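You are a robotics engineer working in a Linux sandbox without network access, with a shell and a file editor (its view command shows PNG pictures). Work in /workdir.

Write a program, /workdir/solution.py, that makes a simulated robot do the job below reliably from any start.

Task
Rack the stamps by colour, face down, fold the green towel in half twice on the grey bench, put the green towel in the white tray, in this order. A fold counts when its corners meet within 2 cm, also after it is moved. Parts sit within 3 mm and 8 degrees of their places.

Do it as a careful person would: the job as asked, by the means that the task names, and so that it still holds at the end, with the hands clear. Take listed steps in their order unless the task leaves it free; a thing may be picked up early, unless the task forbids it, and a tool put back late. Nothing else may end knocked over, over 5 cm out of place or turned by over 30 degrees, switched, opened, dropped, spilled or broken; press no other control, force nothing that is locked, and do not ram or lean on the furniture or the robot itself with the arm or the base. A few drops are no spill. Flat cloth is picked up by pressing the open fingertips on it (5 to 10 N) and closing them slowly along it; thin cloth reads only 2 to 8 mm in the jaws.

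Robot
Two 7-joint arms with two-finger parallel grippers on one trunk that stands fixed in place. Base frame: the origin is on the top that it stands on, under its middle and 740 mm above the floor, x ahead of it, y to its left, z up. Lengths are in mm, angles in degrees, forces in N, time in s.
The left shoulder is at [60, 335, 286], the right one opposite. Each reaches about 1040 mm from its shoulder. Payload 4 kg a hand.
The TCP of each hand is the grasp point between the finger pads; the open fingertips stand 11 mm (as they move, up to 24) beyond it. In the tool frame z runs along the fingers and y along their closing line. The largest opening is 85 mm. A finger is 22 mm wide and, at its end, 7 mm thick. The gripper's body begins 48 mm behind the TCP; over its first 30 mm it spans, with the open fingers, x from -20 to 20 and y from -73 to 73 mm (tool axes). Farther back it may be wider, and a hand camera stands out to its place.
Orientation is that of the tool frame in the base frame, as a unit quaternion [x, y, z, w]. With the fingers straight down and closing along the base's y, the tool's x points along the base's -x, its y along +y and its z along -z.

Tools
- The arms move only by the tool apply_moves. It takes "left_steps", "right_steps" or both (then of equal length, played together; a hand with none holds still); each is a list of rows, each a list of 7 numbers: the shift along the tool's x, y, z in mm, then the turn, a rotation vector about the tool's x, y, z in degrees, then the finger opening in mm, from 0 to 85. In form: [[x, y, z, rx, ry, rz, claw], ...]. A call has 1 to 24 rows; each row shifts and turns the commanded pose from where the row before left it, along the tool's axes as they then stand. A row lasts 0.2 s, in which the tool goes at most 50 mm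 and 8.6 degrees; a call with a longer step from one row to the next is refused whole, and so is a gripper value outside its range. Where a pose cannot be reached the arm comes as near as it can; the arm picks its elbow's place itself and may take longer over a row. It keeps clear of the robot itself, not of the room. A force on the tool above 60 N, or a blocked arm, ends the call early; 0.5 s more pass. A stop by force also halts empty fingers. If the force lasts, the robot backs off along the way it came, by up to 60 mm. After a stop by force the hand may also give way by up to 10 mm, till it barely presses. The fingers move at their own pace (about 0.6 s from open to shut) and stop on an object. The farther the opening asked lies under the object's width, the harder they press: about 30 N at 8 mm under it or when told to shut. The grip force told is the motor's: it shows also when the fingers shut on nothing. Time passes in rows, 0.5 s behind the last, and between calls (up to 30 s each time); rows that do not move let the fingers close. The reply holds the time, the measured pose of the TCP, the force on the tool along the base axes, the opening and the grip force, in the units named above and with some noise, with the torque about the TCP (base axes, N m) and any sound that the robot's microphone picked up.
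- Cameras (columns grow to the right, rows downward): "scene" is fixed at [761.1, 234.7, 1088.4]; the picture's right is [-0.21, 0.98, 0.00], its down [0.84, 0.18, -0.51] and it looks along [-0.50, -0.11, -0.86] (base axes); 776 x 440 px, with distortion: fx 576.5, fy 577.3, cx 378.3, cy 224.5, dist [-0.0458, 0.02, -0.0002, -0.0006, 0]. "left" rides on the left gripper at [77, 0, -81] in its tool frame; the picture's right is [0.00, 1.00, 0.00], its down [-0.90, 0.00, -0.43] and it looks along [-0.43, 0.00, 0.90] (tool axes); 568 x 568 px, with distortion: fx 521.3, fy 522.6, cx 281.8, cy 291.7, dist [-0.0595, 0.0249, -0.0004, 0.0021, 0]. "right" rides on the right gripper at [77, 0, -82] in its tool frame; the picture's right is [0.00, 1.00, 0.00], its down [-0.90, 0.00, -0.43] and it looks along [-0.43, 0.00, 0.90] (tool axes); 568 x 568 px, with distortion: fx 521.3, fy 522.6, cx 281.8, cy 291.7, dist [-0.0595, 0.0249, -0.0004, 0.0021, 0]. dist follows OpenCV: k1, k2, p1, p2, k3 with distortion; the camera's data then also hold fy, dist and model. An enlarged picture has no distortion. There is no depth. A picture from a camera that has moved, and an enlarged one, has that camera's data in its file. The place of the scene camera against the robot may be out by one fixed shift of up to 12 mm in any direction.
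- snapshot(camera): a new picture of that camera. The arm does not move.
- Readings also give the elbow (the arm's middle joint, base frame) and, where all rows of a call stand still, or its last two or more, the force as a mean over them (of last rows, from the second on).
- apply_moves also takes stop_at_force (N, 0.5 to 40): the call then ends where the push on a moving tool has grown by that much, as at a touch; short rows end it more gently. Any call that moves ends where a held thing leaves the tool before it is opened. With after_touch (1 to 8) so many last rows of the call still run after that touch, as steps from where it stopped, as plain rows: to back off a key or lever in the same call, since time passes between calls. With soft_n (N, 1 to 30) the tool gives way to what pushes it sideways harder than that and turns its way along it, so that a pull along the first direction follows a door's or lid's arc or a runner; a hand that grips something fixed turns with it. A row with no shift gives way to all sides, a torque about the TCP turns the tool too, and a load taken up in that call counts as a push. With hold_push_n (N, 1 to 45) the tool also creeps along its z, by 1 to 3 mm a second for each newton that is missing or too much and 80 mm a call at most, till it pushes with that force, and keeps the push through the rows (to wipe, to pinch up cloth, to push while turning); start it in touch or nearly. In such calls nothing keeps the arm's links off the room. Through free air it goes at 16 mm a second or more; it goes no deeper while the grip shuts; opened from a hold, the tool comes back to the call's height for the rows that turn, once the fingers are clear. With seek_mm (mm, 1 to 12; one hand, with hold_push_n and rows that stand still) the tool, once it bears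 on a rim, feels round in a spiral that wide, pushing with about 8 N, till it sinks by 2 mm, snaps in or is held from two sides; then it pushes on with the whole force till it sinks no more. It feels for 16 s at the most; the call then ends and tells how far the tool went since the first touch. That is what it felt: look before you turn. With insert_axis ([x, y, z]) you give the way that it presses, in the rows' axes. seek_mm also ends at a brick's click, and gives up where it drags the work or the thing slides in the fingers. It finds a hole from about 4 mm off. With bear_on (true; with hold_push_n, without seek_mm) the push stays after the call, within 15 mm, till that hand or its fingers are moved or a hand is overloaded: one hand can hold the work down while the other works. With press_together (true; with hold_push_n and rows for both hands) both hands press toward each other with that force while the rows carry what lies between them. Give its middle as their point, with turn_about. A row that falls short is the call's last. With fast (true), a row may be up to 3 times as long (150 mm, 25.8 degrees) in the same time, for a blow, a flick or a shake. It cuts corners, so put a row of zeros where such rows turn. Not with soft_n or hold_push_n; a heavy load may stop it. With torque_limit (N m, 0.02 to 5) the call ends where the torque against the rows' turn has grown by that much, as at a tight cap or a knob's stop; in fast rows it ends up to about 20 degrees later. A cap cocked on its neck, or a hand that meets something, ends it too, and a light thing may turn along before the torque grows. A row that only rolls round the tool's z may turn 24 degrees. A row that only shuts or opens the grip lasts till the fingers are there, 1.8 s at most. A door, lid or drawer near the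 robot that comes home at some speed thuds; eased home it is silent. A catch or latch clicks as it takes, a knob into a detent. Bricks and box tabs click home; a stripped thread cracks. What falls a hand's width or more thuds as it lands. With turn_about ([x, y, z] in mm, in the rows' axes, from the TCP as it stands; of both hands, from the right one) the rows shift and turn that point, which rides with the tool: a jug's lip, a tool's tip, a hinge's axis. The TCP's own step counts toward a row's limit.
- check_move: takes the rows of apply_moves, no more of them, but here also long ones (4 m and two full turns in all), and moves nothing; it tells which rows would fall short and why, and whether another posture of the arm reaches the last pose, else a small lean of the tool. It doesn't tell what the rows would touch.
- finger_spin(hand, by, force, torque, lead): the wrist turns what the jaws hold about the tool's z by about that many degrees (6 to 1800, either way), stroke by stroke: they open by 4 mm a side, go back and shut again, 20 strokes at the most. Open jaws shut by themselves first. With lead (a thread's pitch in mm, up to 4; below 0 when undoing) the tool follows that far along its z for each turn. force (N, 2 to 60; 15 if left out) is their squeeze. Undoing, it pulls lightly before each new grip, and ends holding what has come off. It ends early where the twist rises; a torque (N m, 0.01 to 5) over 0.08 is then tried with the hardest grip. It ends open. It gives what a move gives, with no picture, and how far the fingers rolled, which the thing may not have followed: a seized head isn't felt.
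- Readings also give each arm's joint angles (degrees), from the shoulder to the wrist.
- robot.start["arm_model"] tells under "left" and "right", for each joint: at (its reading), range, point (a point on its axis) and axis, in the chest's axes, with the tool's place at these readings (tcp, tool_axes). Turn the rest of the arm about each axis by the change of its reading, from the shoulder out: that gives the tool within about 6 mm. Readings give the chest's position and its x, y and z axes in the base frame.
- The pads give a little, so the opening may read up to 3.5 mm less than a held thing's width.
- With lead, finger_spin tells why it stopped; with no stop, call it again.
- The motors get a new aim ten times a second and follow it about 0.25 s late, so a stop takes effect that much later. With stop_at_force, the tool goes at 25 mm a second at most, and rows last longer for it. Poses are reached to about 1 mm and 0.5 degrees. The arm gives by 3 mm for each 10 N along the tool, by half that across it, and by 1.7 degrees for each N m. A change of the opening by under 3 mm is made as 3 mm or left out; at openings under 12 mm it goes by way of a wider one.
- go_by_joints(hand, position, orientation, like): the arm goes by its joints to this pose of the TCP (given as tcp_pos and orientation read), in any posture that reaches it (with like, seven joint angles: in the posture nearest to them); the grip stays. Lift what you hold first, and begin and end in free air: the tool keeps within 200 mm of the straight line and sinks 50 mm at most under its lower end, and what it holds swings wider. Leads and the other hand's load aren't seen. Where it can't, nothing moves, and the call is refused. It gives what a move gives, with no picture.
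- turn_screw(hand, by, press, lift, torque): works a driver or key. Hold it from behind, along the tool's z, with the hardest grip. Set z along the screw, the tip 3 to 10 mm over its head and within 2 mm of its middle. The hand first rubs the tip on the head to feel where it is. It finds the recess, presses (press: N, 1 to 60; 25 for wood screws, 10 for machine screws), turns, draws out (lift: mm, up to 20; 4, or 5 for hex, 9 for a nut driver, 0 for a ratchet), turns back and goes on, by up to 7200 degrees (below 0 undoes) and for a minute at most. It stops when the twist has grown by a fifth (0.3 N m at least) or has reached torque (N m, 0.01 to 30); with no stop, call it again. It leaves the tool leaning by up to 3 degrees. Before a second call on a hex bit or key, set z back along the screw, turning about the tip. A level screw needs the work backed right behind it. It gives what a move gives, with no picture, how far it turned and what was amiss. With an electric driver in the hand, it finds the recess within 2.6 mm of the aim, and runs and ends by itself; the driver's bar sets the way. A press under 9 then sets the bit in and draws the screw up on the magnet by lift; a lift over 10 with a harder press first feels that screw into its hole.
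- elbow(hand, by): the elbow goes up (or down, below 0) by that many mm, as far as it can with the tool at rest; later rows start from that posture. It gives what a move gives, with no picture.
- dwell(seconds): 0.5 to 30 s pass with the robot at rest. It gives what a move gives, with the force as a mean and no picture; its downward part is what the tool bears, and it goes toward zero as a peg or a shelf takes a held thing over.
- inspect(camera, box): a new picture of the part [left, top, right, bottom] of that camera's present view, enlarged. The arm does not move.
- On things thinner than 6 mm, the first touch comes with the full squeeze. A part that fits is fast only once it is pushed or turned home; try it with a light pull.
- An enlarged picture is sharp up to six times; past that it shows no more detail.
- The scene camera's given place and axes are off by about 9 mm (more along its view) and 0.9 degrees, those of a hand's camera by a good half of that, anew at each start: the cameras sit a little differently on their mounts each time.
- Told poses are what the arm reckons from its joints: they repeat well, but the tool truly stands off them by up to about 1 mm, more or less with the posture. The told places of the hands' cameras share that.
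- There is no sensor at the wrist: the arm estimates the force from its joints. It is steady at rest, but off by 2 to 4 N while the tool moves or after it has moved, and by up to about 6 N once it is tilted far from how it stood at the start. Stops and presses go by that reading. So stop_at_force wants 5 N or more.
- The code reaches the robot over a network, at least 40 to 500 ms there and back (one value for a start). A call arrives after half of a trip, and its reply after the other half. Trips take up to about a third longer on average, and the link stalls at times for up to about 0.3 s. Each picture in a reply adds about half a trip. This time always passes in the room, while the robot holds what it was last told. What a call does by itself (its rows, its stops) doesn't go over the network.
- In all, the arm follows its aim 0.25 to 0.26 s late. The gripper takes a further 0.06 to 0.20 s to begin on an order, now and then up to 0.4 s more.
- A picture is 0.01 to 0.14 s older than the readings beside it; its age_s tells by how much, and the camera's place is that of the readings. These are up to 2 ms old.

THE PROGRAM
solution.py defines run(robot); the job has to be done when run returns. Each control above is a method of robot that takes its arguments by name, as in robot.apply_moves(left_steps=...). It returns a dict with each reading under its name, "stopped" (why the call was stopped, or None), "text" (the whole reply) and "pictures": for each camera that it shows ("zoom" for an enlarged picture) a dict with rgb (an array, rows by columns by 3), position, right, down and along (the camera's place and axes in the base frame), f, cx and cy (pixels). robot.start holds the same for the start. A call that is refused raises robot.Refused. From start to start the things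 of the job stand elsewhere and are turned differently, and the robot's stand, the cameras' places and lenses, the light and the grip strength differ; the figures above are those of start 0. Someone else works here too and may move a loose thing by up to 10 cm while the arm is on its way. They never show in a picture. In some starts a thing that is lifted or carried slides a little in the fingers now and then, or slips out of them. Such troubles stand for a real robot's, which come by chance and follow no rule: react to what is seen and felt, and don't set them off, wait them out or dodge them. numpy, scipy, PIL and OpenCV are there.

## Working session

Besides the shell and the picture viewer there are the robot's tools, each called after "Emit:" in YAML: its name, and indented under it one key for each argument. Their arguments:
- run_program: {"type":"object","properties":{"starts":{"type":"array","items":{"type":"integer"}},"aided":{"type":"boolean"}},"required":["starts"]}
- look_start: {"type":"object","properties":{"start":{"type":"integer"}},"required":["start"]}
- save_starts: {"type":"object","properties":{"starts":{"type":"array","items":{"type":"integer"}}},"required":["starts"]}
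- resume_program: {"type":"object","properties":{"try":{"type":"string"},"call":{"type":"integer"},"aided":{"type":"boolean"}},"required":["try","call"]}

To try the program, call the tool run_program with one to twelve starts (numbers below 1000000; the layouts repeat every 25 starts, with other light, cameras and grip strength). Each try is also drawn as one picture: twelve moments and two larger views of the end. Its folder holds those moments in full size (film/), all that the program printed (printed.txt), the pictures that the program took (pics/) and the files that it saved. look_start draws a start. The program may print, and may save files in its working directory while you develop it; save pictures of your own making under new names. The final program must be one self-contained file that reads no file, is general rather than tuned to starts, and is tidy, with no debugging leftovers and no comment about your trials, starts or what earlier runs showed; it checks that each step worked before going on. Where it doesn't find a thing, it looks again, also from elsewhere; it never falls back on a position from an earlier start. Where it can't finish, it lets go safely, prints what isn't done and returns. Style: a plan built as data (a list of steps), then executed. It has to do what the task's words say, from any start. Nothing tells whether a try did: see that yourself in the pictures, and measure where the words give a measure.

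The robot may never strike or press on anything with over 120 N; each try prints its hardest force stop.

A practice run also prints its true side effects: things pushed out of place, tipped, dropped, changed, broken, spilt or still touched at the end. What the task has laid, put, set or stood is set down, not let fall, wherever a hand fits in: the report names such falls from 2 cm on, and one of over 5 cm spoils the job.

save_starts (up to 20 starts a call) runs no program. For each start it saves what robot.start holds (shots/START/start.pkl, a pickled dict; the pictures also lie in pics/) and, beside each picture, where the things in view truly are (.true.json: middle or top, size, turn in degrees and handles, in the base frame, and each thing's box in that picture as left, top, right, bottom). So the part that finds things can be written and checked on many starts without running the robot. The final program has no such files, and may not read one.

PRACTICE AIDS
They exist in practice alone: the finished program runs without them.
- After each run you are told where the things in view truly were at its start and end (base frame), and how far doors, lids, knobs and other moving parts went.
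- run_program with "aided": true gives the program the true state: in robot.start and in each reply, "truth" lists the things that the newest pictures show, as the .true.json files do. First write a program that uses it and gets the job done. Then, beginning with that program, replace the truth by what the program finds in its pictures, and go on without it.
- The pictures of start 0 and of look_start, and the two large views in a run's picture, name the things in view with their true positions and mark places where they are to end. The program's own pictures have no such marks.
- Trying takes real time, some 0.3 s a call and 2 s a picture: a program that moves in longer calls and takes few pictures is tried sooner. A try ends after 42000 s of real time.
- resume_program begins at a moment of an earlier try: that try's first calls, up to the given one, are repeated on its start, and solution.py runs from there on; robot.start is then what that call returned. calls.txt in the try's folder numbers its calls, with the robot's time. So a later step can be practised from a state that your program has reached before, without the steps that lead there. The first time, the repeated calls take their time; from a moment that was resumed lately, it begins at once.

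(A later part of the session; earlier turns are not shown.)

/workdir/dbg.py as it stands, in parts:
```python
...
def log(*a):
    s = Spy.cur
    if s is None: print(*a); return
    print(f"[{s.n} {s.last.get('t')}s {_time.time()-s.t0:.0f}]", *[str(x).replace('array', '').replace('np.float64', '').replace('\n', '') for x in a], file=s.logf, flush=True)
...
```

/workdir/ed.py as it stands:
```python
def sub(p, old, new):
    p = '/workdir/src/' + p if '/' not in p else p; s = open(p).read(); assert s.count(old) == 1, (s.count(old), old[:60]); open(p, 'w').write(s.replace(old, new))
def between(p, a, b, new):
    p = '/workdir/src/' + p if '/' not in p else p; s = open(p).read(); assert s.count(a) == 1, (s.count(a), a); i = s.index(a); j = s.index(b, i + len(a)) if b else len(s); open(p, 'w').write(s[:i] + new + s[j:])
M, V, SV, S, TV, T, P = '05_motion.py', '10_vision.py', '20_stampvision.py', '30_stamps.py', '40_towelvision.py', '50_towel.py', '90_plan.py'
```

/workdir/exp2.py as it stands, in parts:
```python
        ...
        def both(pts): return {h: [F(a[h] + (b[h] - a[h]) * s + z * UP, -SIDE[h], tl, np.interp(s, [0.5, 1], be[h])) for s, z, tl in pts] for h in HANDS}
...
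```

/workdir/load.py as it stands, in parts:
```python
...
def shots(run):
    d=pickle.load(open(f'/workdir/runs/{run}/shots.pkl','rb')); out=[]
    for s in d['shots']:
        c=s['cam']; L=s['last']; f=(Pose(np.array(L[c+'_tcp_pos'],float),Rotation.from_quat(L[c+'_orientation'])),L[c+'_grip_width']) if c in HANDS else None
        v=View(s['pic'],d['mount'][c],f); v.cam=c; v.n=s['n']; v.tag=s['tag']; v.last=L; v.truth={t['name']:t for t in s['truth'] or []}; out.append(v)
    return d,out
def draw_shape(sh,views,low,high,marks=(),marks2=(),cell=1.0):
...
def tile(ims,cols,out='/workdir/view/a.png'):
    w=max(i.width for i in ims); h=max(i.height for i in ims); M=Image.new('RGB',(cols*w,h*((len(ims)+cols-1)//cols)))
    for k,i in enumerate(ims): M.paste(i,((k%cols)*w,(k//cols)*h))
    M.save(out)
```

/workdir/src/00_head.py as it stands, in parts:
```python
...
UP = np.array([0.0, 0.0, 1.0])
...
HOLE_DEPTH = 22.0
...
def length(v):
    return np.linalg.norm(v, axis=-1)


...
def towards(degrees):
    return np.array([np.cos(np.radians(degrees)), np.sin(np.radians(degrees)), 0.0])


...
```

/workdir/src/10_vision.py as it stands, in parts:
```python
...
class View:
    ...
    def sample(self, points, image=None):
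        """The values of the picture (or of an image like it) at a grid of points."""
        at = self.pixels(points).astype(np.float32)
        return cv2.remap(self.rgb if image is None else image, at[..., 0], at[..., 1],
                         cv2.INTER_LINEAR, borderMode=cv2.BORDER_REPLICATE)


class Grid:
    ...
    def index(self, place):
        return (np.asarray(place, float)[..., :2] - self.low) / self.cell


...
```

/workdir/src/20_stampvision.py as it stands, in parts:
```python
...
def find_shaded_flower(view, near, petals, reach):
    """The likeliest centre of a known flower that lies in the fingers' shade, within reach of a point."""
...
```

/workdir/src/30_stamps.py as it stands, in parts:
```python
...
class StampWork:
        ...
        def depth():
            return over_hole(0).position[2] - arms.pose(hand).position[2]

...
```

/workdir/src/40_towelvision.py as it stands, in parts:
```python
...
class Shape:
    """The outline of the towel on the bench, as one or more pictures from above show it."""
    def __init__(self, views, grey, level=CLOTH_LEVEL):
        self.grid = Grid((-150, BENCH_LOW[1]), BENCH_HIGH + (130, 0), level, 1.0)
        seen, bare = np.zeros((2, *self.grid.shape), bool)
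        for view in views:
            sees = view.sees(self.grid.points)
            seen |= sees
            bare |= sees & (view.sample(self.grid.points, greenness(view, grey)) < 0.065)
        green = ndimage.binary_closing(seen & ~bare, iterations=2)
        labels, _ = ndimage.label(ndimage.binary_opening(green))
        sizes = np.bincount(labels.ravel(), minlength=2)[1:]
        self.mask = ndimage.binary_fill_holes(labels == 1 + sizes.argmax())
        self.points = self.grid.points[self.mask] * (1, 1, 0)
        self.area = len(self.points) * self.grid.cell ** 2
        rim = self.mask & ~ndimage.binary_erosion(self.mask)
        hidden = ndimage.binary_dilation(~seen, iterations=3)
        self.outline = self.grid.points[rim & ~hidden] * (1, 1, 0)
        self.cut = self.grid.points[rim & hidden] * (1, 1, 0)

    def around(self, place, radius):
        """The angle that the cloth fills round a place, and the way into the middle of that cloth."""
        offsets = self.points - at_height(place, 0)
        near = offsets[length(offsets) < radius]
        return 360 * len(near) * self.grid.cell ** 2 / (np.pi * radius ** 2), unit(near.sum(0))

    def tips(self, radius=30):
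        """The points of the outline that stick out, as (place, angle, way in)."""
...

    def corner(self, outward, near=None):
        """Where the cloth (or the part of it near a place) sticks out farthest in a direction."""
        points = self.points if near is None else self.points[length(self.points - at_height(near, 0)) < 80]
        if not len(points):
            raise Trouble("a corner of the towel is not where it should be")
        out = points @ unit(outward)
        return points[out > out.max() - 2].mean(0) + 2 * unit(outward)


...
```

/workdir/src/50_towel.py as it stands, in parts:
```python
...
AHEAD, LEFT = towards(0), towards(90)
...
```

View /workdir/view/a.png

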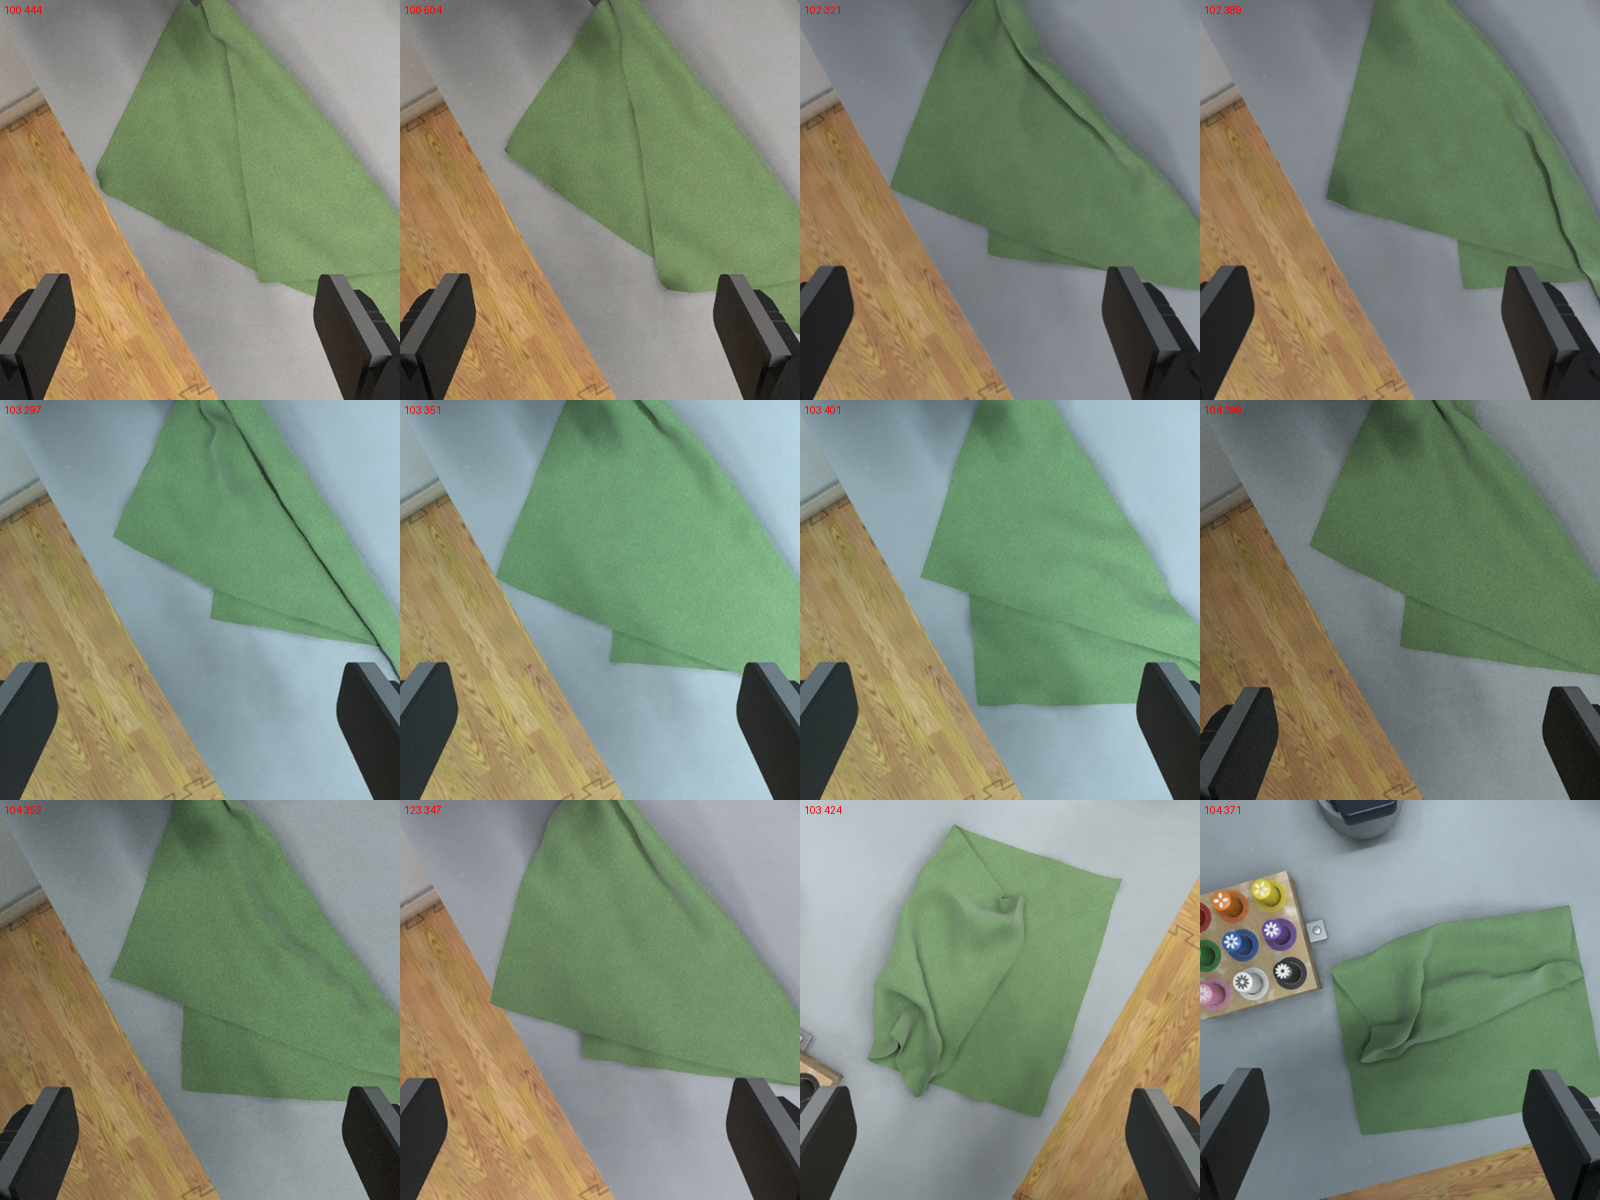

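```bash
cd /workdir && ls runs/037_start102 | head -20; sed -n 324,329p runs/037_start102/calls.txt | cut -c1-600; cat src/30_stamps.py | sed -n 100,272p
```

```text
calls.txt
film
film.png
log.txt
pics
printed.txt
shots.pkl
solution.py
324 645.8 s snapshot
325 648.7 s apply_moves
326 653.1 s apply_moves
327 654.6 s apply_moves
328 656.7 s apply_moves
329 663.2 s apply_moves
        self.loose = {stamp: top for stamp, top in tops.items() if length((self.holes - top)[:, :2]).min() > 25}
        log("survey", {self.name(k)[:-6]: (v, len(places.get(v, ()))) for k, v in self.petals.items()}, len(self.loose), len(self.racked))

    def posts(self, without):
        others = [(*top[:2], STAMP_RADIUS, STAMP_HEIGHT) for stamp, top in self.loose.items() if stamp != without]
        racked = [(*self.holes[stamp][:2], STAMP_RADIUS, STAMP_HEIGHT + 8) for stamp in self.racked]
        return fixed_posts(self.hand) + others + racked

    def merit(self, pose, opening, posts):
        """How roomy and easy a pose and the way straight up from it are."""
        raised = Pose(pose.position + CARRY_HEIGHT * UP, pose.rotation)
        gap = min(clearance(pose, opening, posts), clearance(raised, opening, posts))
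        return min(gap, 10) + min(gap, 3) * 4 + min(min(ease(self.hand, pose), ease(self.hand, raised)), 10)

    def choose_grip(self, stamp):
        """The pitch of the hand, and its yaw at the stamp and at the hole, that leave it most room."""
        posts, choices = self.posts(stamp), []
        seat = at_height(self.holes[stamp], STAMP_HEIGHT)
        for pitch in (0, 10, -10, 20, -20, 30, -30):
            def best(top, opening):
                return max((self.merit(grip_on_top(top, yaw, pitch), opening, posts) - abs(yaw - 135) / 200, yaw)
                           for yaw in range(-30, 270, 15))
            (take, take_yaw), (put, put_yaw) = best(self.loose[stamp], STAMP_OPENING), best(seat, STAMP_RELEASE)
            choices.append((take + put - abs(pitch) / 10, pitch, take_yaw, put_yaw))
        log("grip", max(choices))
        return max(choices)[1:]

    def check_grip(self):
        if abs(self.arms.opening(self.hand) - 2 * STAMP_RADIUS) > 4:
            self.hold = None
            raise Trouble("the stamp is not in the fingers")

    def grasp(self, pose, face, axis):
        """Comes down to a pose, grips the stamp that has this face and axis, and lifts it."""
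        arms, hand = self.arms, self.hand
        arms.move({hand: Pose(pose.position + (GRIP_DEPTH + 6) * UP, pose.rotation)}, 20, {hand: STAMP_OPENING})
        if arms.push({hand: pose}, 5, stop_at_force=8):
            raise Trouble("the fingers met something beside the stamp")
        arms.set_grip({hand: 0}, 3)
        arms.pause()
        position, rotation = arms.pose(hand)
        self.hold = Hold(at_height(face, 0), pose.rotation,
                         rotation.inv().apply(face - position), rotation.inv().apply(axis))
        self.check_grip()
        log("gripped", arms.opening(hand), rotation.inv().apply(face - position), angles_of(rotation))
        arms.move({hand: arms.shifted(hand, CARRY_HEIGHT * UP)}, 20)
        self.check_grip()

    def standing(self, place, rotation):
        """The pose, turned least from a rotation, in which the held stamp stands upright on a place."""
        axis = rotation.apply(self.hold.axis)
        upright = Rotation.from_rotvec(unit(np.cross(axis, UP)) * np.arccos(min(axis[2], 1))) * rotation
        return Pose(place - upright.apply(self.hold.face), upright)

    def insert(self, stamp, rotation):
        """Lowers the held stamp into its hole, aiming by a picture of both. If it meets the rim, it aims anew."""
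        arms, hand, hole = self.arms, self.hand, self.holes[stamp]
        aim = hole.copy()

        def over_hole(height):
            return self.standing(aim + height * UP, rotation)

        def depth():
            return over_hole(0).position[2] - arms.pose(hand).position[2]

        for feel in (False, False, True):
            arms.move({hand: over_hole(40)}, 15)
            view, pose = arms.look(hand), arms.pose(hand)
            self.check_grip()
            back = pose.position + pose.rotation.apply(self.hold.face + STAMP_HEIGHT * self.hold.axis)
            ring, _, share = fit_circle(view, hole, RING_RADIUS)
            aim = (ring if share > 0.5 else hole) + back - find_shaded_flower(view, back, self.petals[stamp], 10)
            log("aim", (aim - hole)[:2], (ring - hole)[:2], round(share, 2))
            arms.move({hand: over_hole(20)}, 15)
            if not arms.push({hand: over_hole(3)}, 4, stop_at_force=7):
                arms.settle(hand, over_hole(3))
                arms.push({hand: over_hole(-RACK_HEIGHT)}, 2.5, stop_at_force=7)
            log("down", arms.pose(hand).position - over_hole(0).position)
            if depth() < -1:
                self.hold = self.hold._replace(face=self.hold.face + depth() * self.hold.axis)
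            elif feel and depth() < HOLE_DEPTH / 2:
                arms.follow({hand: [arms.pose(hand)] * 2}, hold_push_n=10, seek_mm=3,
                            insert_axis=(-self.hold.axis).tolist())
                log("seek", arms.pose(hand).position - over_hole(0).position)
            if depth() >= HOLE_DEPTH / 2:
                return
        raise Trouble(f"the {self.name(stamp)} does not go into its hole")

    def rack(self, stamp):
        arms, hand = self.arms, self.hand
        log("==", self.name(stamp))
        pitch, yaw, put_yaw = self.choose_grip(stamp)
        view = self.view_from(grip_on_top(self.loose[stamp] + CARRY_HEIGHT * UP, yaw, pitch), STAMP_OPENING + 14)
        flowers = find_flowers(view, Grid(self.loose[stamp] - 15, self.loose[stamp] + 15, self.top_height(), 0.4))
        top = next((centre for centre, petals, _ in flowers if petals == self.petals[stamp]), None)
        if top is None:
            raise Trouble(f"the {self.name(stamp)} is no longer where it was")
        self.grasp(grip_on_top(top, yaw, pitch), top - STAMP_HEIGHT * UP, UP)
        arms.travel(hand, self.standing(at_height(self.holes[stamp], CARRY_HEIGHT), attitude(put_yaw, pitch)), 0, 25)
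        self.insert(stamp, attitude(put_yaw, pitch))
        self.release()
        del self.loose[stamp]
        self.racked.add(stamp)

    def rise(self):
        """Takes the hand straight up, to where it carries a stamp over the others."""
        height = CARRY_HEIGHT + STAMP_HEIGHT - self.arms.pose(self.hand).position[2]
        if height > 5:
            self.arms.move({self.hand: self.arms.shifted(self.hand, height * UP)}, 20)

    def release(self):
        self.arms.set_grip({self.hand: max(STAMP_RELEASE, self.arms.grip[self.hand])})
        self.hold = None
        self.rise()

    def stand_down(self, place, rotation):
        """Stands the held stamp on the bench."""
        arms, hand = self.arms, self.hand
        arms.travel(hand, self.standing(place + CARRY_HEIGHT * UP, rotation), 0, 25)
        arms.push({hand: self.standing(place - 10 * UP, rotation)}, 4, stop_at_force=7)
        if arms.pose(hand).position[2] > self.standing(place + 20 * UP, rotation).position[2]:
            raise Trouble("something is in the way of the stamp")
        self.release()

    def let_go(self):
        """Stands a stamp that is still in the hand back where it came from, and raises the hand."""
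        if self.hold and self.arms.opening(self.hand) > STAMP_RADIUS:
            self.rise()
            self.stand_down(self.hold.origin, self.hold.rotation)
        else:
            self.release()

    def rack_all(self):
        self.survey()
        for stamp in sorted(self.loose, key=lambda stamp: length(self.loose[stamp] - self.holes.mean(0))):
            self.rack(stamp)

    def rack_grid(self):
        """A raster through the backs of the racked stamps."""
        return Grid(self.holes.min(0) - 35, self.holes.max(0) + 35, self.holes[:, 2].mean() + STAMP_HEIGHT - HOLE_DEPTH, 0.5)

    def check_rack(self):
        """Makes sure that each hole has its own stamp in it, back up."""
        tops = {}
        for distance, yaw, pitch in ((270, 90, 20), (220, 120, 15), (240, 60, 15)):
            view = self.view_from(looking_at(self.holes.mean(0), distance, yaw, pitch))
            for centre, petals, _ in find_flowers(view, self.rack_grid()):
                apart = length(self.holes[:, :2] - centre[:2])
                if apart.min() < 4 and self.petals.get(apart.argmin()) == petals:
                    tops.setdefault(apart.argmin(), centre)
            if len(tops) == len(self.holes):
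                break
        self.tops = np.array(list(tops.values()))
        missing = [self.name(stamp) for stamp in range(len(self.holes)) if stamp not in tops]
        if missing:
            raise Trouble("not in the rack: " + ", ".join(missing))

    def hand_over(self):
        """Brings the right hand in, and finds its camera's mounting error from the racked stamps."""
        arms, middle = self.arms, self.tops.mean(0)
        arms.rest("left")
        arms.swing("right", looking_at(middle + (90, 0, 0), 330, 0, 35, -12))
        views = []
        for station in ((300, 0, 35, -12), (175, 0, 25, -20), (175, -30, 45, -15)):
            arms.move({"right": looking_at(middle, *station)})
            views.append(arms.look("right"))
        sightings = [(number, length(self.tops - centre).argmin(), view.pixels(centre))
                     for number, view in enumerate(views) for centre, *_ in find_flowers(view, self.rack_grid())]
        if len(sightings) < 2 * len(self.tops):
            raise Trouble("the right hand's camera does not see the racked stamps")
        arms.mount["right"], _ = calibrate(views, sightings, self.tops, free=False)
        arms.grey["right"] = bench_grey(views[0])
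        arms.rest("right")
```

```bash
cd /workdir && grep -v "ease\|elbow" runs/038_start100/log.txt | sed -n 1,75p | cut -c1-170
```

```text
[0 0.0s 0] STEP 0 find the rack
[23 38.9s 34] mount [ 1.49 -0.62 -6.97  0.38  0.05 -0.01] holes [ 140.78 -169.92   30.45] ['black stamp', 'blue stamp', 'green stamp', 'red stamp', 'purple stamp', 'white
[23 38.9s 34] STEP 1 rack the stamps by colour, face down
[42 87.5s 104] survey {'blue': (7, 4), 'purple': (8, 4), 'green': (6, 4), 'orange': (4, 4), 'black': (11, 3), 'red': (3, 3), 'pink': (9, 4), 'white': (10, 2), 'yellow': (
[42 87.5s 104] == white stamp
[42 87.5s 104] grip (63.0, -10, 135, 135)
[50 106.7s 120] gripped 22.0 [ 7.28 -0.89 54.31] [135.71   6.85   7.38]
[55 112.6s 128] aim [-0.53  1.98] [0.45 0.25] 1.0
[66 127.5s 143]   [stop] stopped in row 13 (left hand): the force on the tool changed by as much as was asked; the commanded pose now l
[66 127.5s 143] down [  0.43  -0.71 -22.12]
[68 130.1s 145] == orange stamp
[68 130.1s 145] grip (64.0, 0, 135, 135)
[75 139.6s 153] gripped 21.6 [-0.45  0.47 53.05] [135.08  -0.12   0.3 ]
[80 145.8s 161] aim [-2.84  0.5 ] [-1.13 -0.46] 0.9
[84 153.8s 169]   [stop] stopped in row 13 (left hand): the force on the tool changed by as much as was asked; the commanded pose now l
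[84 153.8s 169] down [  0.36  -1.01 -21.84]
[86 156.4s 171] == purple stamp
[86 156.4s 171] grip (64.0, 0, 135, 135)
[93 167.0s 178] gripped 22.0 [-0.22 -0.25 53.75] [135.08  -0.36   0.03]
[98 172.9s 184] aim [-1.84  2.  ] [-0.37  0.78] 0.89
[102 179.2s 190]   [stop] stopped in row 5 (left hand): the force on the tool changed by as much as was asked; the commanded pose now li
[102 179.2s 190] down [ 0.15 -0.39 -0.42]
[105 181.7s 193] aim [-2.15  2.35] [-0.22  0.72] 0.89
[116 194.7s 205]   [stop] stopped in row 4 (left hand): the force on the tool changed by as much as was asked; the commanded pose now li
[116 194.7s 205] down [ 0.56  0.16 -0.32]
[119 197.2s 209] aim [-2.15  2.32] [-0.63  0.75] 0.92
[123 203.1s 214]   [stop] stopped in row 4 (left hand): the force on the tool changed by as much as was asked; the commanded pose now li
[123 203.1s 214] down [ 0.27 -0.   -0.52]
[124 211.0s 221] seek [-7.23  0.8  -1.12]
[124 211.0s 221] TROUBLE rack the stamps by colour, face down the purple stamp does not go into its hole
[127 220.3s 230]   [stop] stopped in row 23 (left hand): the force on the tool changed by as much as was asked; the commanded pose now l
[129 223.4s 232] STEP 1 rack the stamps by colour, face down
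[147 266.5s 282] survey {'blue': (7, 4), 'purple': (8, 4), 'green': (6, 4), 'orange': (4, 2), 'black': (11, 3), 'red': (3, 3), 'pink': (9, 4), 'white': (10, 3), 'yellow':
[147 266.5s 282] == purple stamp
[147 266.5s 282] grip (64.0, 0, 135, 135)
[154 284.1s 294] gripped 22.0 [ 0.13  0.19 52.95] [135.08   0.11  -0.04]
[159 290.1s 301] aim [-1.84  2.19] [-0.19  0.56] 0.89
[163 298.2s 310]   [stop] stopped in row 14 (left hand): the force on the tool changed by as much as was asked; the commanded pose now l
[163 298.2s 310] down [  0.95  -0.7  -21.82]
[165 300.8s 312] == green stamp
[165 300.8s 312] grip (62.85, 10, 105, 135)
[172 311.0s 320] gripped 22.0 [-7.96 -0.25 54.6 ] [105.31  -9.8   -2.63]
[177 317.2s 327] aim [-0.95  0.2 ] [ 0.07 -1.1 ] 0.89
[181 325.1s 334]   [stop] stopped in row 14 (left hand): the force on the tool changed by as much as was asked; the commanded pose now l
[181 325.1s 334] down [  0.68  -0.06 -21.95]
[183 327.7s 336] == blue stamp
[183 327.7s 336] grip ((61.892896025400944), 0, 135, 135)
[190 337.8s 344] gripped 22.0 [-0.66 -0.47 53.25] [134.72  -0.24  -0.27]
[195 343.8s 351] aim [-1.55  1.91] [-0.18 -0.18] 0.89
[199 351.6s 359]   [stop] stopped in row 13 (left hand): the force on the tool changed by as much as was asked; the commanded pose now l
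[199 351.6s 359] down [  0.49  -0.52 -21.84]
[201 354.4s 361] == black stamp
[201 354.4s 361] grip (62.55, -10, 135, 225)
[208 364.6s 368] gripped 22.0 [ 7.24  0.49 54.81] [135.06   7.04   6.79]
[213 372.1s 377] aim [-0.81 -0.71] [0.64 0.63] 1.0
[224 385.1s 390]   [stop] stopped in row 4 (left hand): the force on the tool changed by as much as was asked; the commanded pose now li
[224 385.1s 390] down [ 0.65  1.38 -2.09]
[227 387.6s 394] aim [-0.67 -0.22] [0.47 0.37] 1.0
[231 393.7s 400]   [stop] stopped in row 5 (left hand): the force on the tool changed by as much as was asked; the commanded pose now li
[231 393.7s 400] down [ 0.41  0.19 -1.89]
[234 396.4s 404] aim [-0.8  -0.08] [0.33 0.19] 1.0
[240 406.3s 416]   [stop] stopped in row 13 (left hand): the force on the tool changed by as much as was asked; the commanded pose now l
[240 406.3s 416] down [  0.43   0.35 -21.99]
[242 408.9s 418] == pink stamp
[242 408.9s 418] grip (63.0, -10, 135, 135)
[249 420.7s 428] gripped 21.6 [ 7.73  0.02 54.14] [135.62   7.28   7.2 ]
[254 426.7s 436] aim [-1.12  0.95] [ 0.39 -0.64] 0.93
[262 437.1s 446]   [stop] stopped in row 4 (left hand): the force on the tool changed by as much as was asked; the commanded pose now li
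[262 437.1s 446] down [-0.25 -0.16 -0.26]
[265 439.6s 449] aim [-1.26  1.06] [ 0.19 -0.63] 0.99
[269 445.7s 456]   [stop] stopped in row 5 (left hand): the force on the tool changed by as much as was asked; the commanded pose now li
[269 445.7s 456] down [-0.11  0.03 -0.26]
[272 448.1s 459] aim [-1.31  1.08] [ 0.09 -0.72] 0.99
[276 454.2s 465]   [stop] stopped in row 5 (left hand): the force on the tool changed by as much as was asked; the commanded pose now li
[276 454.2s 465] down [ 0.14 -0.19 -0.36]
```

```bash
cd /workdir && python3 - <<'E'
import re,glob,numpy as np
for f in sorted(glob.glob('runs/03[78]*/log.txt')):
    out=[]
    for l in open(f):
        m=re.search(r'\] down \[(.*)\]',l)
        if m:
            v=np.array(m.group(1).split(),float); out.append(f'{v[0]:.1f},{v[1]:.1f}' if v[2]<-10 else 'X')
    print(f[5:17],' '.join(out))
E
sed -n 1,99p src/30_stamps.py
```

```text
037_start100 X X 0.8,-0.8 0.6,-0.5 0.7,-0.2 0.4,-0.3 0.8,-0.1 0.4,0.4 X 0.1,-0.2 0.2,0.0 0.5,0.2
037_start101 0.2,-0.9 -0.2,-0.2 0.4,0.6 -0.2,-0.2 -0.2,0.5 0.2,-0.5 0.4,-0.0 -0.2,-0.3 X 0.1,-0.0
037_start102 0.1,0.2 0.9,0.1 0.0,0.1 -0.1,0.3 -0.4,0.2 0.1,-0.6 0.2,-0.4 0.0,-0.4 0.7,-0.7
037_start103 0.1,0.4 -0.2,-0.0 X -0.1,-0.2 -0.5,0.2 0.1,0.1 -0.7,0.5 -0.3,-0.7 0.3,0.9 -0.1,0.4
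037_start104 -0.0,0.0 0.5,-0.1 -0.3,-0.5 0.1,-0.0 -0.5,0.2 -0.0,0.2 0.1,-0.3 0.1,-0.5 0.7,0.8
037_start121 0.0,-0.6 0.4,-0.1 -0.1,0.1 0.1,-0.1 -0.3,0.1 0.1,-0.1 0.6,-0.1 -0.1,-0.5 -0.0,0.3
037_start122 0.8,-0.5 -0.3,-0.6 -0.4,0.3 0.1,0.3 0.3,-0.3 0.2,0.5 0.6,-0.1 0.1,0.0 0.3,0.1
037_start123 0.0,0.2 0.2,0.3 X -0.1,0.1 0.4,-0.5 X -0.7,0.1 X -0.3,0.1 -0.5,0.1 0.0,-0.4 X 0.1,0.4
038_start100 0.4,-0.7 0.4,-1.0 X X X 0.9,-0.7 0.7,-0.1 0.5,-0.5 X X 0.4,0.3 X X X X X X X X X -0.2,-0.6 0.7,-0.3
038_start101 0.1,0.1 0.2,-0.2 0.0,0.3 0.0,0.2 -0.6,-0.5 -0.1,0.3 0.0,-0.4 0.4,-0.3 -0.0,0.4
038_start121 0.8,-1.2 -0.1,-0.6 0.0,0.1 -0.5,-0.3 0.0,-0.1 -0.3,-0.3 0.4,0.1 0.4,-0.7 -0.1,-0.5
038_start122 -0.3,0.7 -0.3,0.0 0.0,-0.4 -0.2,0.1 X 0.1,0.4 -0.1,-0.1 0.1,0.0 -0.3,0.1 0.5,0.4
# ---------------------------------------------------------------- racking the stamps

STAMP_OPENING, STAMP_RELEASE = 36.0, 29.0
GRIP_DEPTH = 20.0
CARRY_HEIGHT = 80.0

# A stamp in the hand: where and how it was taken, and its face's centre and its axis in the tool frame.
Hold = namedtuple("Hold", "origin rotation face axis")


def grip_on_top(top, yaw, pitch):
    """The pose in which the fingers reach GRIP_DEPTH down the sides of an upright stamp."""
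    rotation = attitude(yaw, pitch)
    lean = np.radians(abs(pitch))
    pad = np.asarray(top, float) + UP * (11 * (np.cos(lean) + np.sin(lean)) - GRIP_DEPTH)
    return Pose(pad - rotation.apply(UP * (tip_reach(2 * STAMP_RADIUS) - 11)), rotation)


class StampWork:
    """Puts each stamp into the hole of its colour. The left arm reaches all of them clear of the wall."""

    def __init__(self, arms):
        self.arms, self.hand = arms, "left"
        self.holes = np.zeros((0, 3))
        self.shades = np.zeros((0, 3))
        self.tints = {}
        self.petals = {}
        self.loose = {}
        self.racked = set()
        self.hold = None
        self.tops = np.zeros((0, 3))

    def name(self, stamp):
        return colour_name(self.shades[stamp]) + " stamp"

    def make_room(self):
        """Parks the right arm high up and brings the left one over the stamps."""
        self.arms.swing("right", Pose(np.array([610.0, -180.0, 615.0]), attitude(-75, 0, 50)))
        self.arms.swing("left", looking_at([300, -80, STAMP_HEIGHT], 330, 75))

    def view_from(self, pose, opening=WIDE):
        self.arms.travel(self.hand, pose, opening)
        return self.arms.look(self.hand)

    def overview(self, distance=330):
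        """Pictures from above of the stretch of bench beside the wall."""
        for x, y in ((220, -100), (220, -265), (340, -290), (340, -110), (340, 70), (240, 70)):
            yield self.arms.look_down(self.hand, [x, y, STAMP_HEIGHT], distance)

    def find_rack(self):
        """Finds the holes and their colours, and from views of them the camera's mounting error."""
        self.make_room()
        for view in itertools.chain(self.overview(), self.overview(260)):
            rings = find_rings(view)
            if len(rings) >= 3:
                break
        else:
            raise Trouble("the rack is not to be seen")
        for distance in (330, 270):
            view = self.view_from(looking_at((rings.min(0) + rings.max(0)) / 2, distance, 90, 20))
            rings = find_rings(view)
            if len(rings) < 3:
                raise Trouble("the rack is not to be seen from above")
        views = [view] + [self.view_from(looking_at(rings.mean(0), 215, yaw, pitch))
                          for yaw, pitch in ((30, 10), (90, 0), (150, 10), (220, -5))]
        for _ in range(2):
            sightings = [(number, length(rings - ring).argmin(), view.pixels(ring))
                         for number, view in enumerate(views) for ring in find_rings(view)
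                         if length(rings - ring).min() < 20]
            mount, rings = calibrate(views, sightings, rings, free=True)
        if len(sightings) < 3 * len(rings) or np.abs(rings[:, 2] - RACK_HEIGHT).max() > 3:
            raise Trouble("the views of the rack do not agree")
        self.arms.mount[self.hand], self.holes = mount, rings
        self.arms.grey[self.hand] = bench_grey(views[0])
        self.shades = np.median([[tint(np.median(view.sample(circle_points(ring, [RING_MIDDLE]))[:, 0], 0), grey)
                                  for ring in rings] for view, grey in zip(views, map(bench_grey, views))], 0)
        log("mount", mount, "holes", rings.mean(0), [self.name(i) for i in range(len(rings))])

    def top_height(self):
        return STAMP_HEIGHT + self.holes[:, 2].mean() - RACK_HEIGHT

    def survey(self):
        """Finds the stamps. Each has a flower of its own, and is paired with a hole by its colour."""
        places = {}
        for distance in (330, 270):
            for view in self.overview(distance):
                grey = bench_grey(view)
                for centre, petals, colour in find_stamp_tops(view, seen_grid(view, self.top_height(), 0.5)):
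                    self.tints.setdefault(petals, []).append(tint(colour, grey))
                    places.setdefault(petals, []).append(centre)
            if len(places) >= len(self.holes):
                break
        if not places:
            raise Trouble("no stamp is to be seen")
        flowers = list(self.tints)
        unlike = length(np.array([np.median(self.tints[petals], 0) for petals in flowers])[:, None] - self.shades)
        self.petals = {stamp: flowers[flower] for flower, stamp in zip(*optimize.linear_sum_assignment(unlike ** 2))}
        tops = {stamp: np.median(places[petals], 0) for stamp, petals in self.petals.items() if petals in places}
        self.racked = {stamp for stamp, top in tops.items() if length((self.holes[stamp] - top)[:2]) < 12}
```

```bash
cd /workdir && python3 - <<'E'
exec(open('ed.py').read())
sub(S,'''CARRY_HEIGHT = 80.0
''','''CARRY_HEIGHT = 80.0
NUDGES = [0 * UP] + [reach * towards(turn + third) for reach, turn in ((0.9, -30), (1.1, 30), (1.8, 0), (1.8, 60))
                     for third in (0, 120, 240)]
''')
sub(S,'''"""Lowers the held stamp into its hole, aiming by a picture of both. If it meets the rim, it aims anew."""''','''"""Lowers the held stamp into its hole, aiming by a picture of both. If it meets the rim, it tries close by."""''')
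sub(S,"for feel in (False, False, True):","for nudge in NUDGES:")
sub(S,"            aim = (ring if share > 0.5 else hole) + back - find_shaded_flower(view, back, self.petals[stamp], 10)\n","            slid = find_shaded_flower(view, back, self.petals[stamp], 10) - back\n            aim = (ring if share > 0.5 else hole) - slid + nudge\n")
between(S,"            elif feel and depth()","            if depth() >= HOLE_DEPTH / 2","")
E
cat t_heaps.py | head -20; ls runs | grep -E "^0(2[3-9]|3)" | tr '\n' ' '; cat > t_tips.py <<'E'
exec(open('/workdir/load.py').read())
ims=[]
for r in (100,101,102,103,104,121,122,123):
    d,vs=shots(f'037_start{r}'); vs=[v for v in vs if v.tag==5]; k=next(i for i,v in enumerate(vs) if v.origin[2]<300); vs=vs[:k]
    sh=Shape(vs,d['grey']['right']); c=sh.points.mean(0); lo,hi=c-190,c+190
    true=vs[0].truth['green towel']['own_corners']
    im=draw_shape(sh,vs,lo,hi,[t[0] for t in sh.tips()],true); dr=ImageDraw.Draw(im)
    for p,a,w in sh.tips(): dr.text((p[1]-lo[1]+5,p[0]-lo[0]),f'{a:.0f}/{sh.around(p,60)[0]:.0f} x{p[0]:.0f}',fill=(0,0,0))
    ims.append(im)
tile(ims,4)
E
python3 t_tips.py
```

```text
exec(open('load.py').read())
from PIL import Image, ImageDraw
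tiles=[]
for s in range(25):
    st=pickle.load(open(f'shots/{s}/start.pkl','rb'))
    tr=json.load(open(f'shots/{s}/pics/000_scene.true.json'))['things']
    t=[x for x in tr if x['name']=='green towel']
    v=View(st['pictures']['scene'])
    g=Grid((-100,-150),(470,420),5,1.5)
    im=Image.fromarray(v.sample(g.points).clip(0,255).astype('uint8')); d=ImageDraw.Draw(im); d.text((2,2),str(s),fill=(255,255,0))
    if t:
        t=t[0]; print(s,t['centre'],t['top_z'],t['lies_open'],t['own_corners'])
        for c in t['own_corners']:
            i=g.index(c); d.ellipse([i[1]-2,i[0]-2,i[1]+2,i[0]+2],fill=(255,0,0))
    tiles.append(np.array(im))
M=np.vstack([np.hstack(tiles[i*5:i*5+5]) for i in range(5)])
Image.fromarray(M).save('view/a.png')
023_start100 023_start101 023_start103 023_start104 023_start105 023_start106 023_start107 023_start108 023_start110 023_start111 023_start112 023_start114 024_start115 024_start116 024_start117 024_start118 025_start115 025_start116 025_start117 025_start118 026_start115 026_start116 026_start118 026_start119 027_start118 028_start118 029_start117 029_start118 029_start120 029_start121 030_start118 031_start118 032_start118 033_start118 034_start118 035_start118 036_start118 037_start100 037_start101 037_start102 037_start103 037_start104 037_start121 037_start122 037_start123 038_start100 038_start101 038_start121 038_start122 
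```

View /workdir/view/a.png

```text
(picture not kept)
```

```bash
cd /workdir
python3 - <<'E'
exec(open('ed.py').read())
sub(TV,'''        for view in views:
            sees = view.sees(self.grid.points)
            seen |= sees
''','''        self.shade = np.zeros(self.grid.shape)
        for view in views:
            sees = view.sees(self.grid.points)
            self.shade[~seen] = np.log(view.sample(self.grid.points).sum(2) + 10)[~seen]
            seen |= sees
''')
sub(TV,'''    def corner(self, outward, near=None):''','''    def flaws(self, place):
        """How unlike a flat, square corner the cloth round a tip is."""
        angles, ways = zip(*(self.around(place, radius) for radius in (25, 45, 70)))
        inner = ndimage.binary_erosion(self.mask & (length(self.grid.points - place) < 60), iterations=6)
        rumples = ndimage.gaussian_gradient_magnitude(self.shade, 1.5)[inner]
        return (np.abs(np.subtract(angles, 95)).mean() + 50 * length(ways[0] - ways[-1])
                + 500 * np.percentile(np.r_[rumples, 0.2], 95))

    def hem_strength(self, place, courses):
        """How plainly a hem runs across other cloth, from a corner along one of the courses."""
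        inner = ndimage.binary_erosion(self.mask, iterations=7)
        best = 0.0
        for course in courses:
            along, aside = np.meshgrid(np.arange(10, 260.0), np.arange(-9, 10.0), indexing="ij")
            points = place + along[..., None] * towards(course) + aside[..., None] * towards(course + 90)
            at = np.moveaxis(self.grid.index(points), -1, 0)
            line = ndimage.gaussian_filter(ndimage.map_coordinates(self.shade, at, order=1), (8, 1), order=(0, 2))
            crossing = ndimage.map_coordinates(inner, at, order=0).all(1)
            best = max(best, line[crossing, 3:-3][:90].max(1).sum())
        return best

    def corner(self, outward, near=None):''')
E
sed -i 's/vs=vs\[:k\]/vs=[v for v in vs[:k] if v.cam!="scene"]/; s|{a:.0f}/{sh.around(p,60)\[0\]:.0f} x|{sh.flaws(p):.0f} x|' t_tips.py && time python3 t_tips.py; cat > t_chi.py <<'E'
exec(open('/workdir/load.py').read())
for r,ns in {100:(444,504),101:(309,370),102:(321,389),103:(297,351,401),104:(299,352),121:(324,436),122:(307,359),123:(347,)}.items():
    d,vs=shots(f'037_start{r}')
    for v in vs:
        if v.n in ns:
            sh=Shape([v],d['grey']['left']); B,D=[sh.corner(AHEAD+0.7*s*LEFT,(420,70+60*s)) for s in (-1,1)]
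            c=np.array(v.truth['green towel']['own_corners']); c=c[np.argsort(c[:,1])][1:3]*(1,1,0)
            print(r,v.n,c[:,:2].ravel(),'%.2f %.2f'%(sh.hem_strength(c[0],range(105,156,2)),sh.hem_strength(c[1],range(-155,-104,2))))
E
time python3 t_chi.py
```

```text
100 444 [441.   4. 349. 180.] 0.41 2.99
100 504 [419. -20. 345. 188.] 0.41 4.32
101 309 [454.  19. 392. 115.] 1.37 0.32
101 370 [446.   1. 437. 164.] 0.37 1.30
102 321 [450.  11. 395. 122.] 0.91 0.27
102 389 [422.  45. 346. 197.] 0.72 0.27
103 297 [414. -17. 370. 104.] 1.14 0.37
103 351 [449.  11. 392. 142.] 1.72 0.34
103 401 [426.  21. 441. 162.] 1.49 0.29
104 299 [420. -23. 391. 113.] 2.22 0.50
104 352 [433.   5. 427. 141.] 2.34 0.44
real	0m13.667s
user	0m11.924s
sys	0m1.752s
Traceback (most recent call last):
  File "/workdir/t_chi.py", line 6, in <module>
    sh=Shape([v],d['grey']['left']); B,D=[sh.corner(AHEAD+0.7*s*LEFT,(420,70+60*s)) for s in (-1,1)]
                                          ~~~~~~~~~^^^^^^^^^^^^^^^^^^^^^^^^^^^^^^^^
  File "/workdir/src/40_towelvision.py", line 75, in corner
    raise Trouble("a corner of the towel is not where it should be")
Trouble: a corner of the towel is not where it should be

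real	0m7.813s
user	0m6.827s
sys	0m1.327s
```

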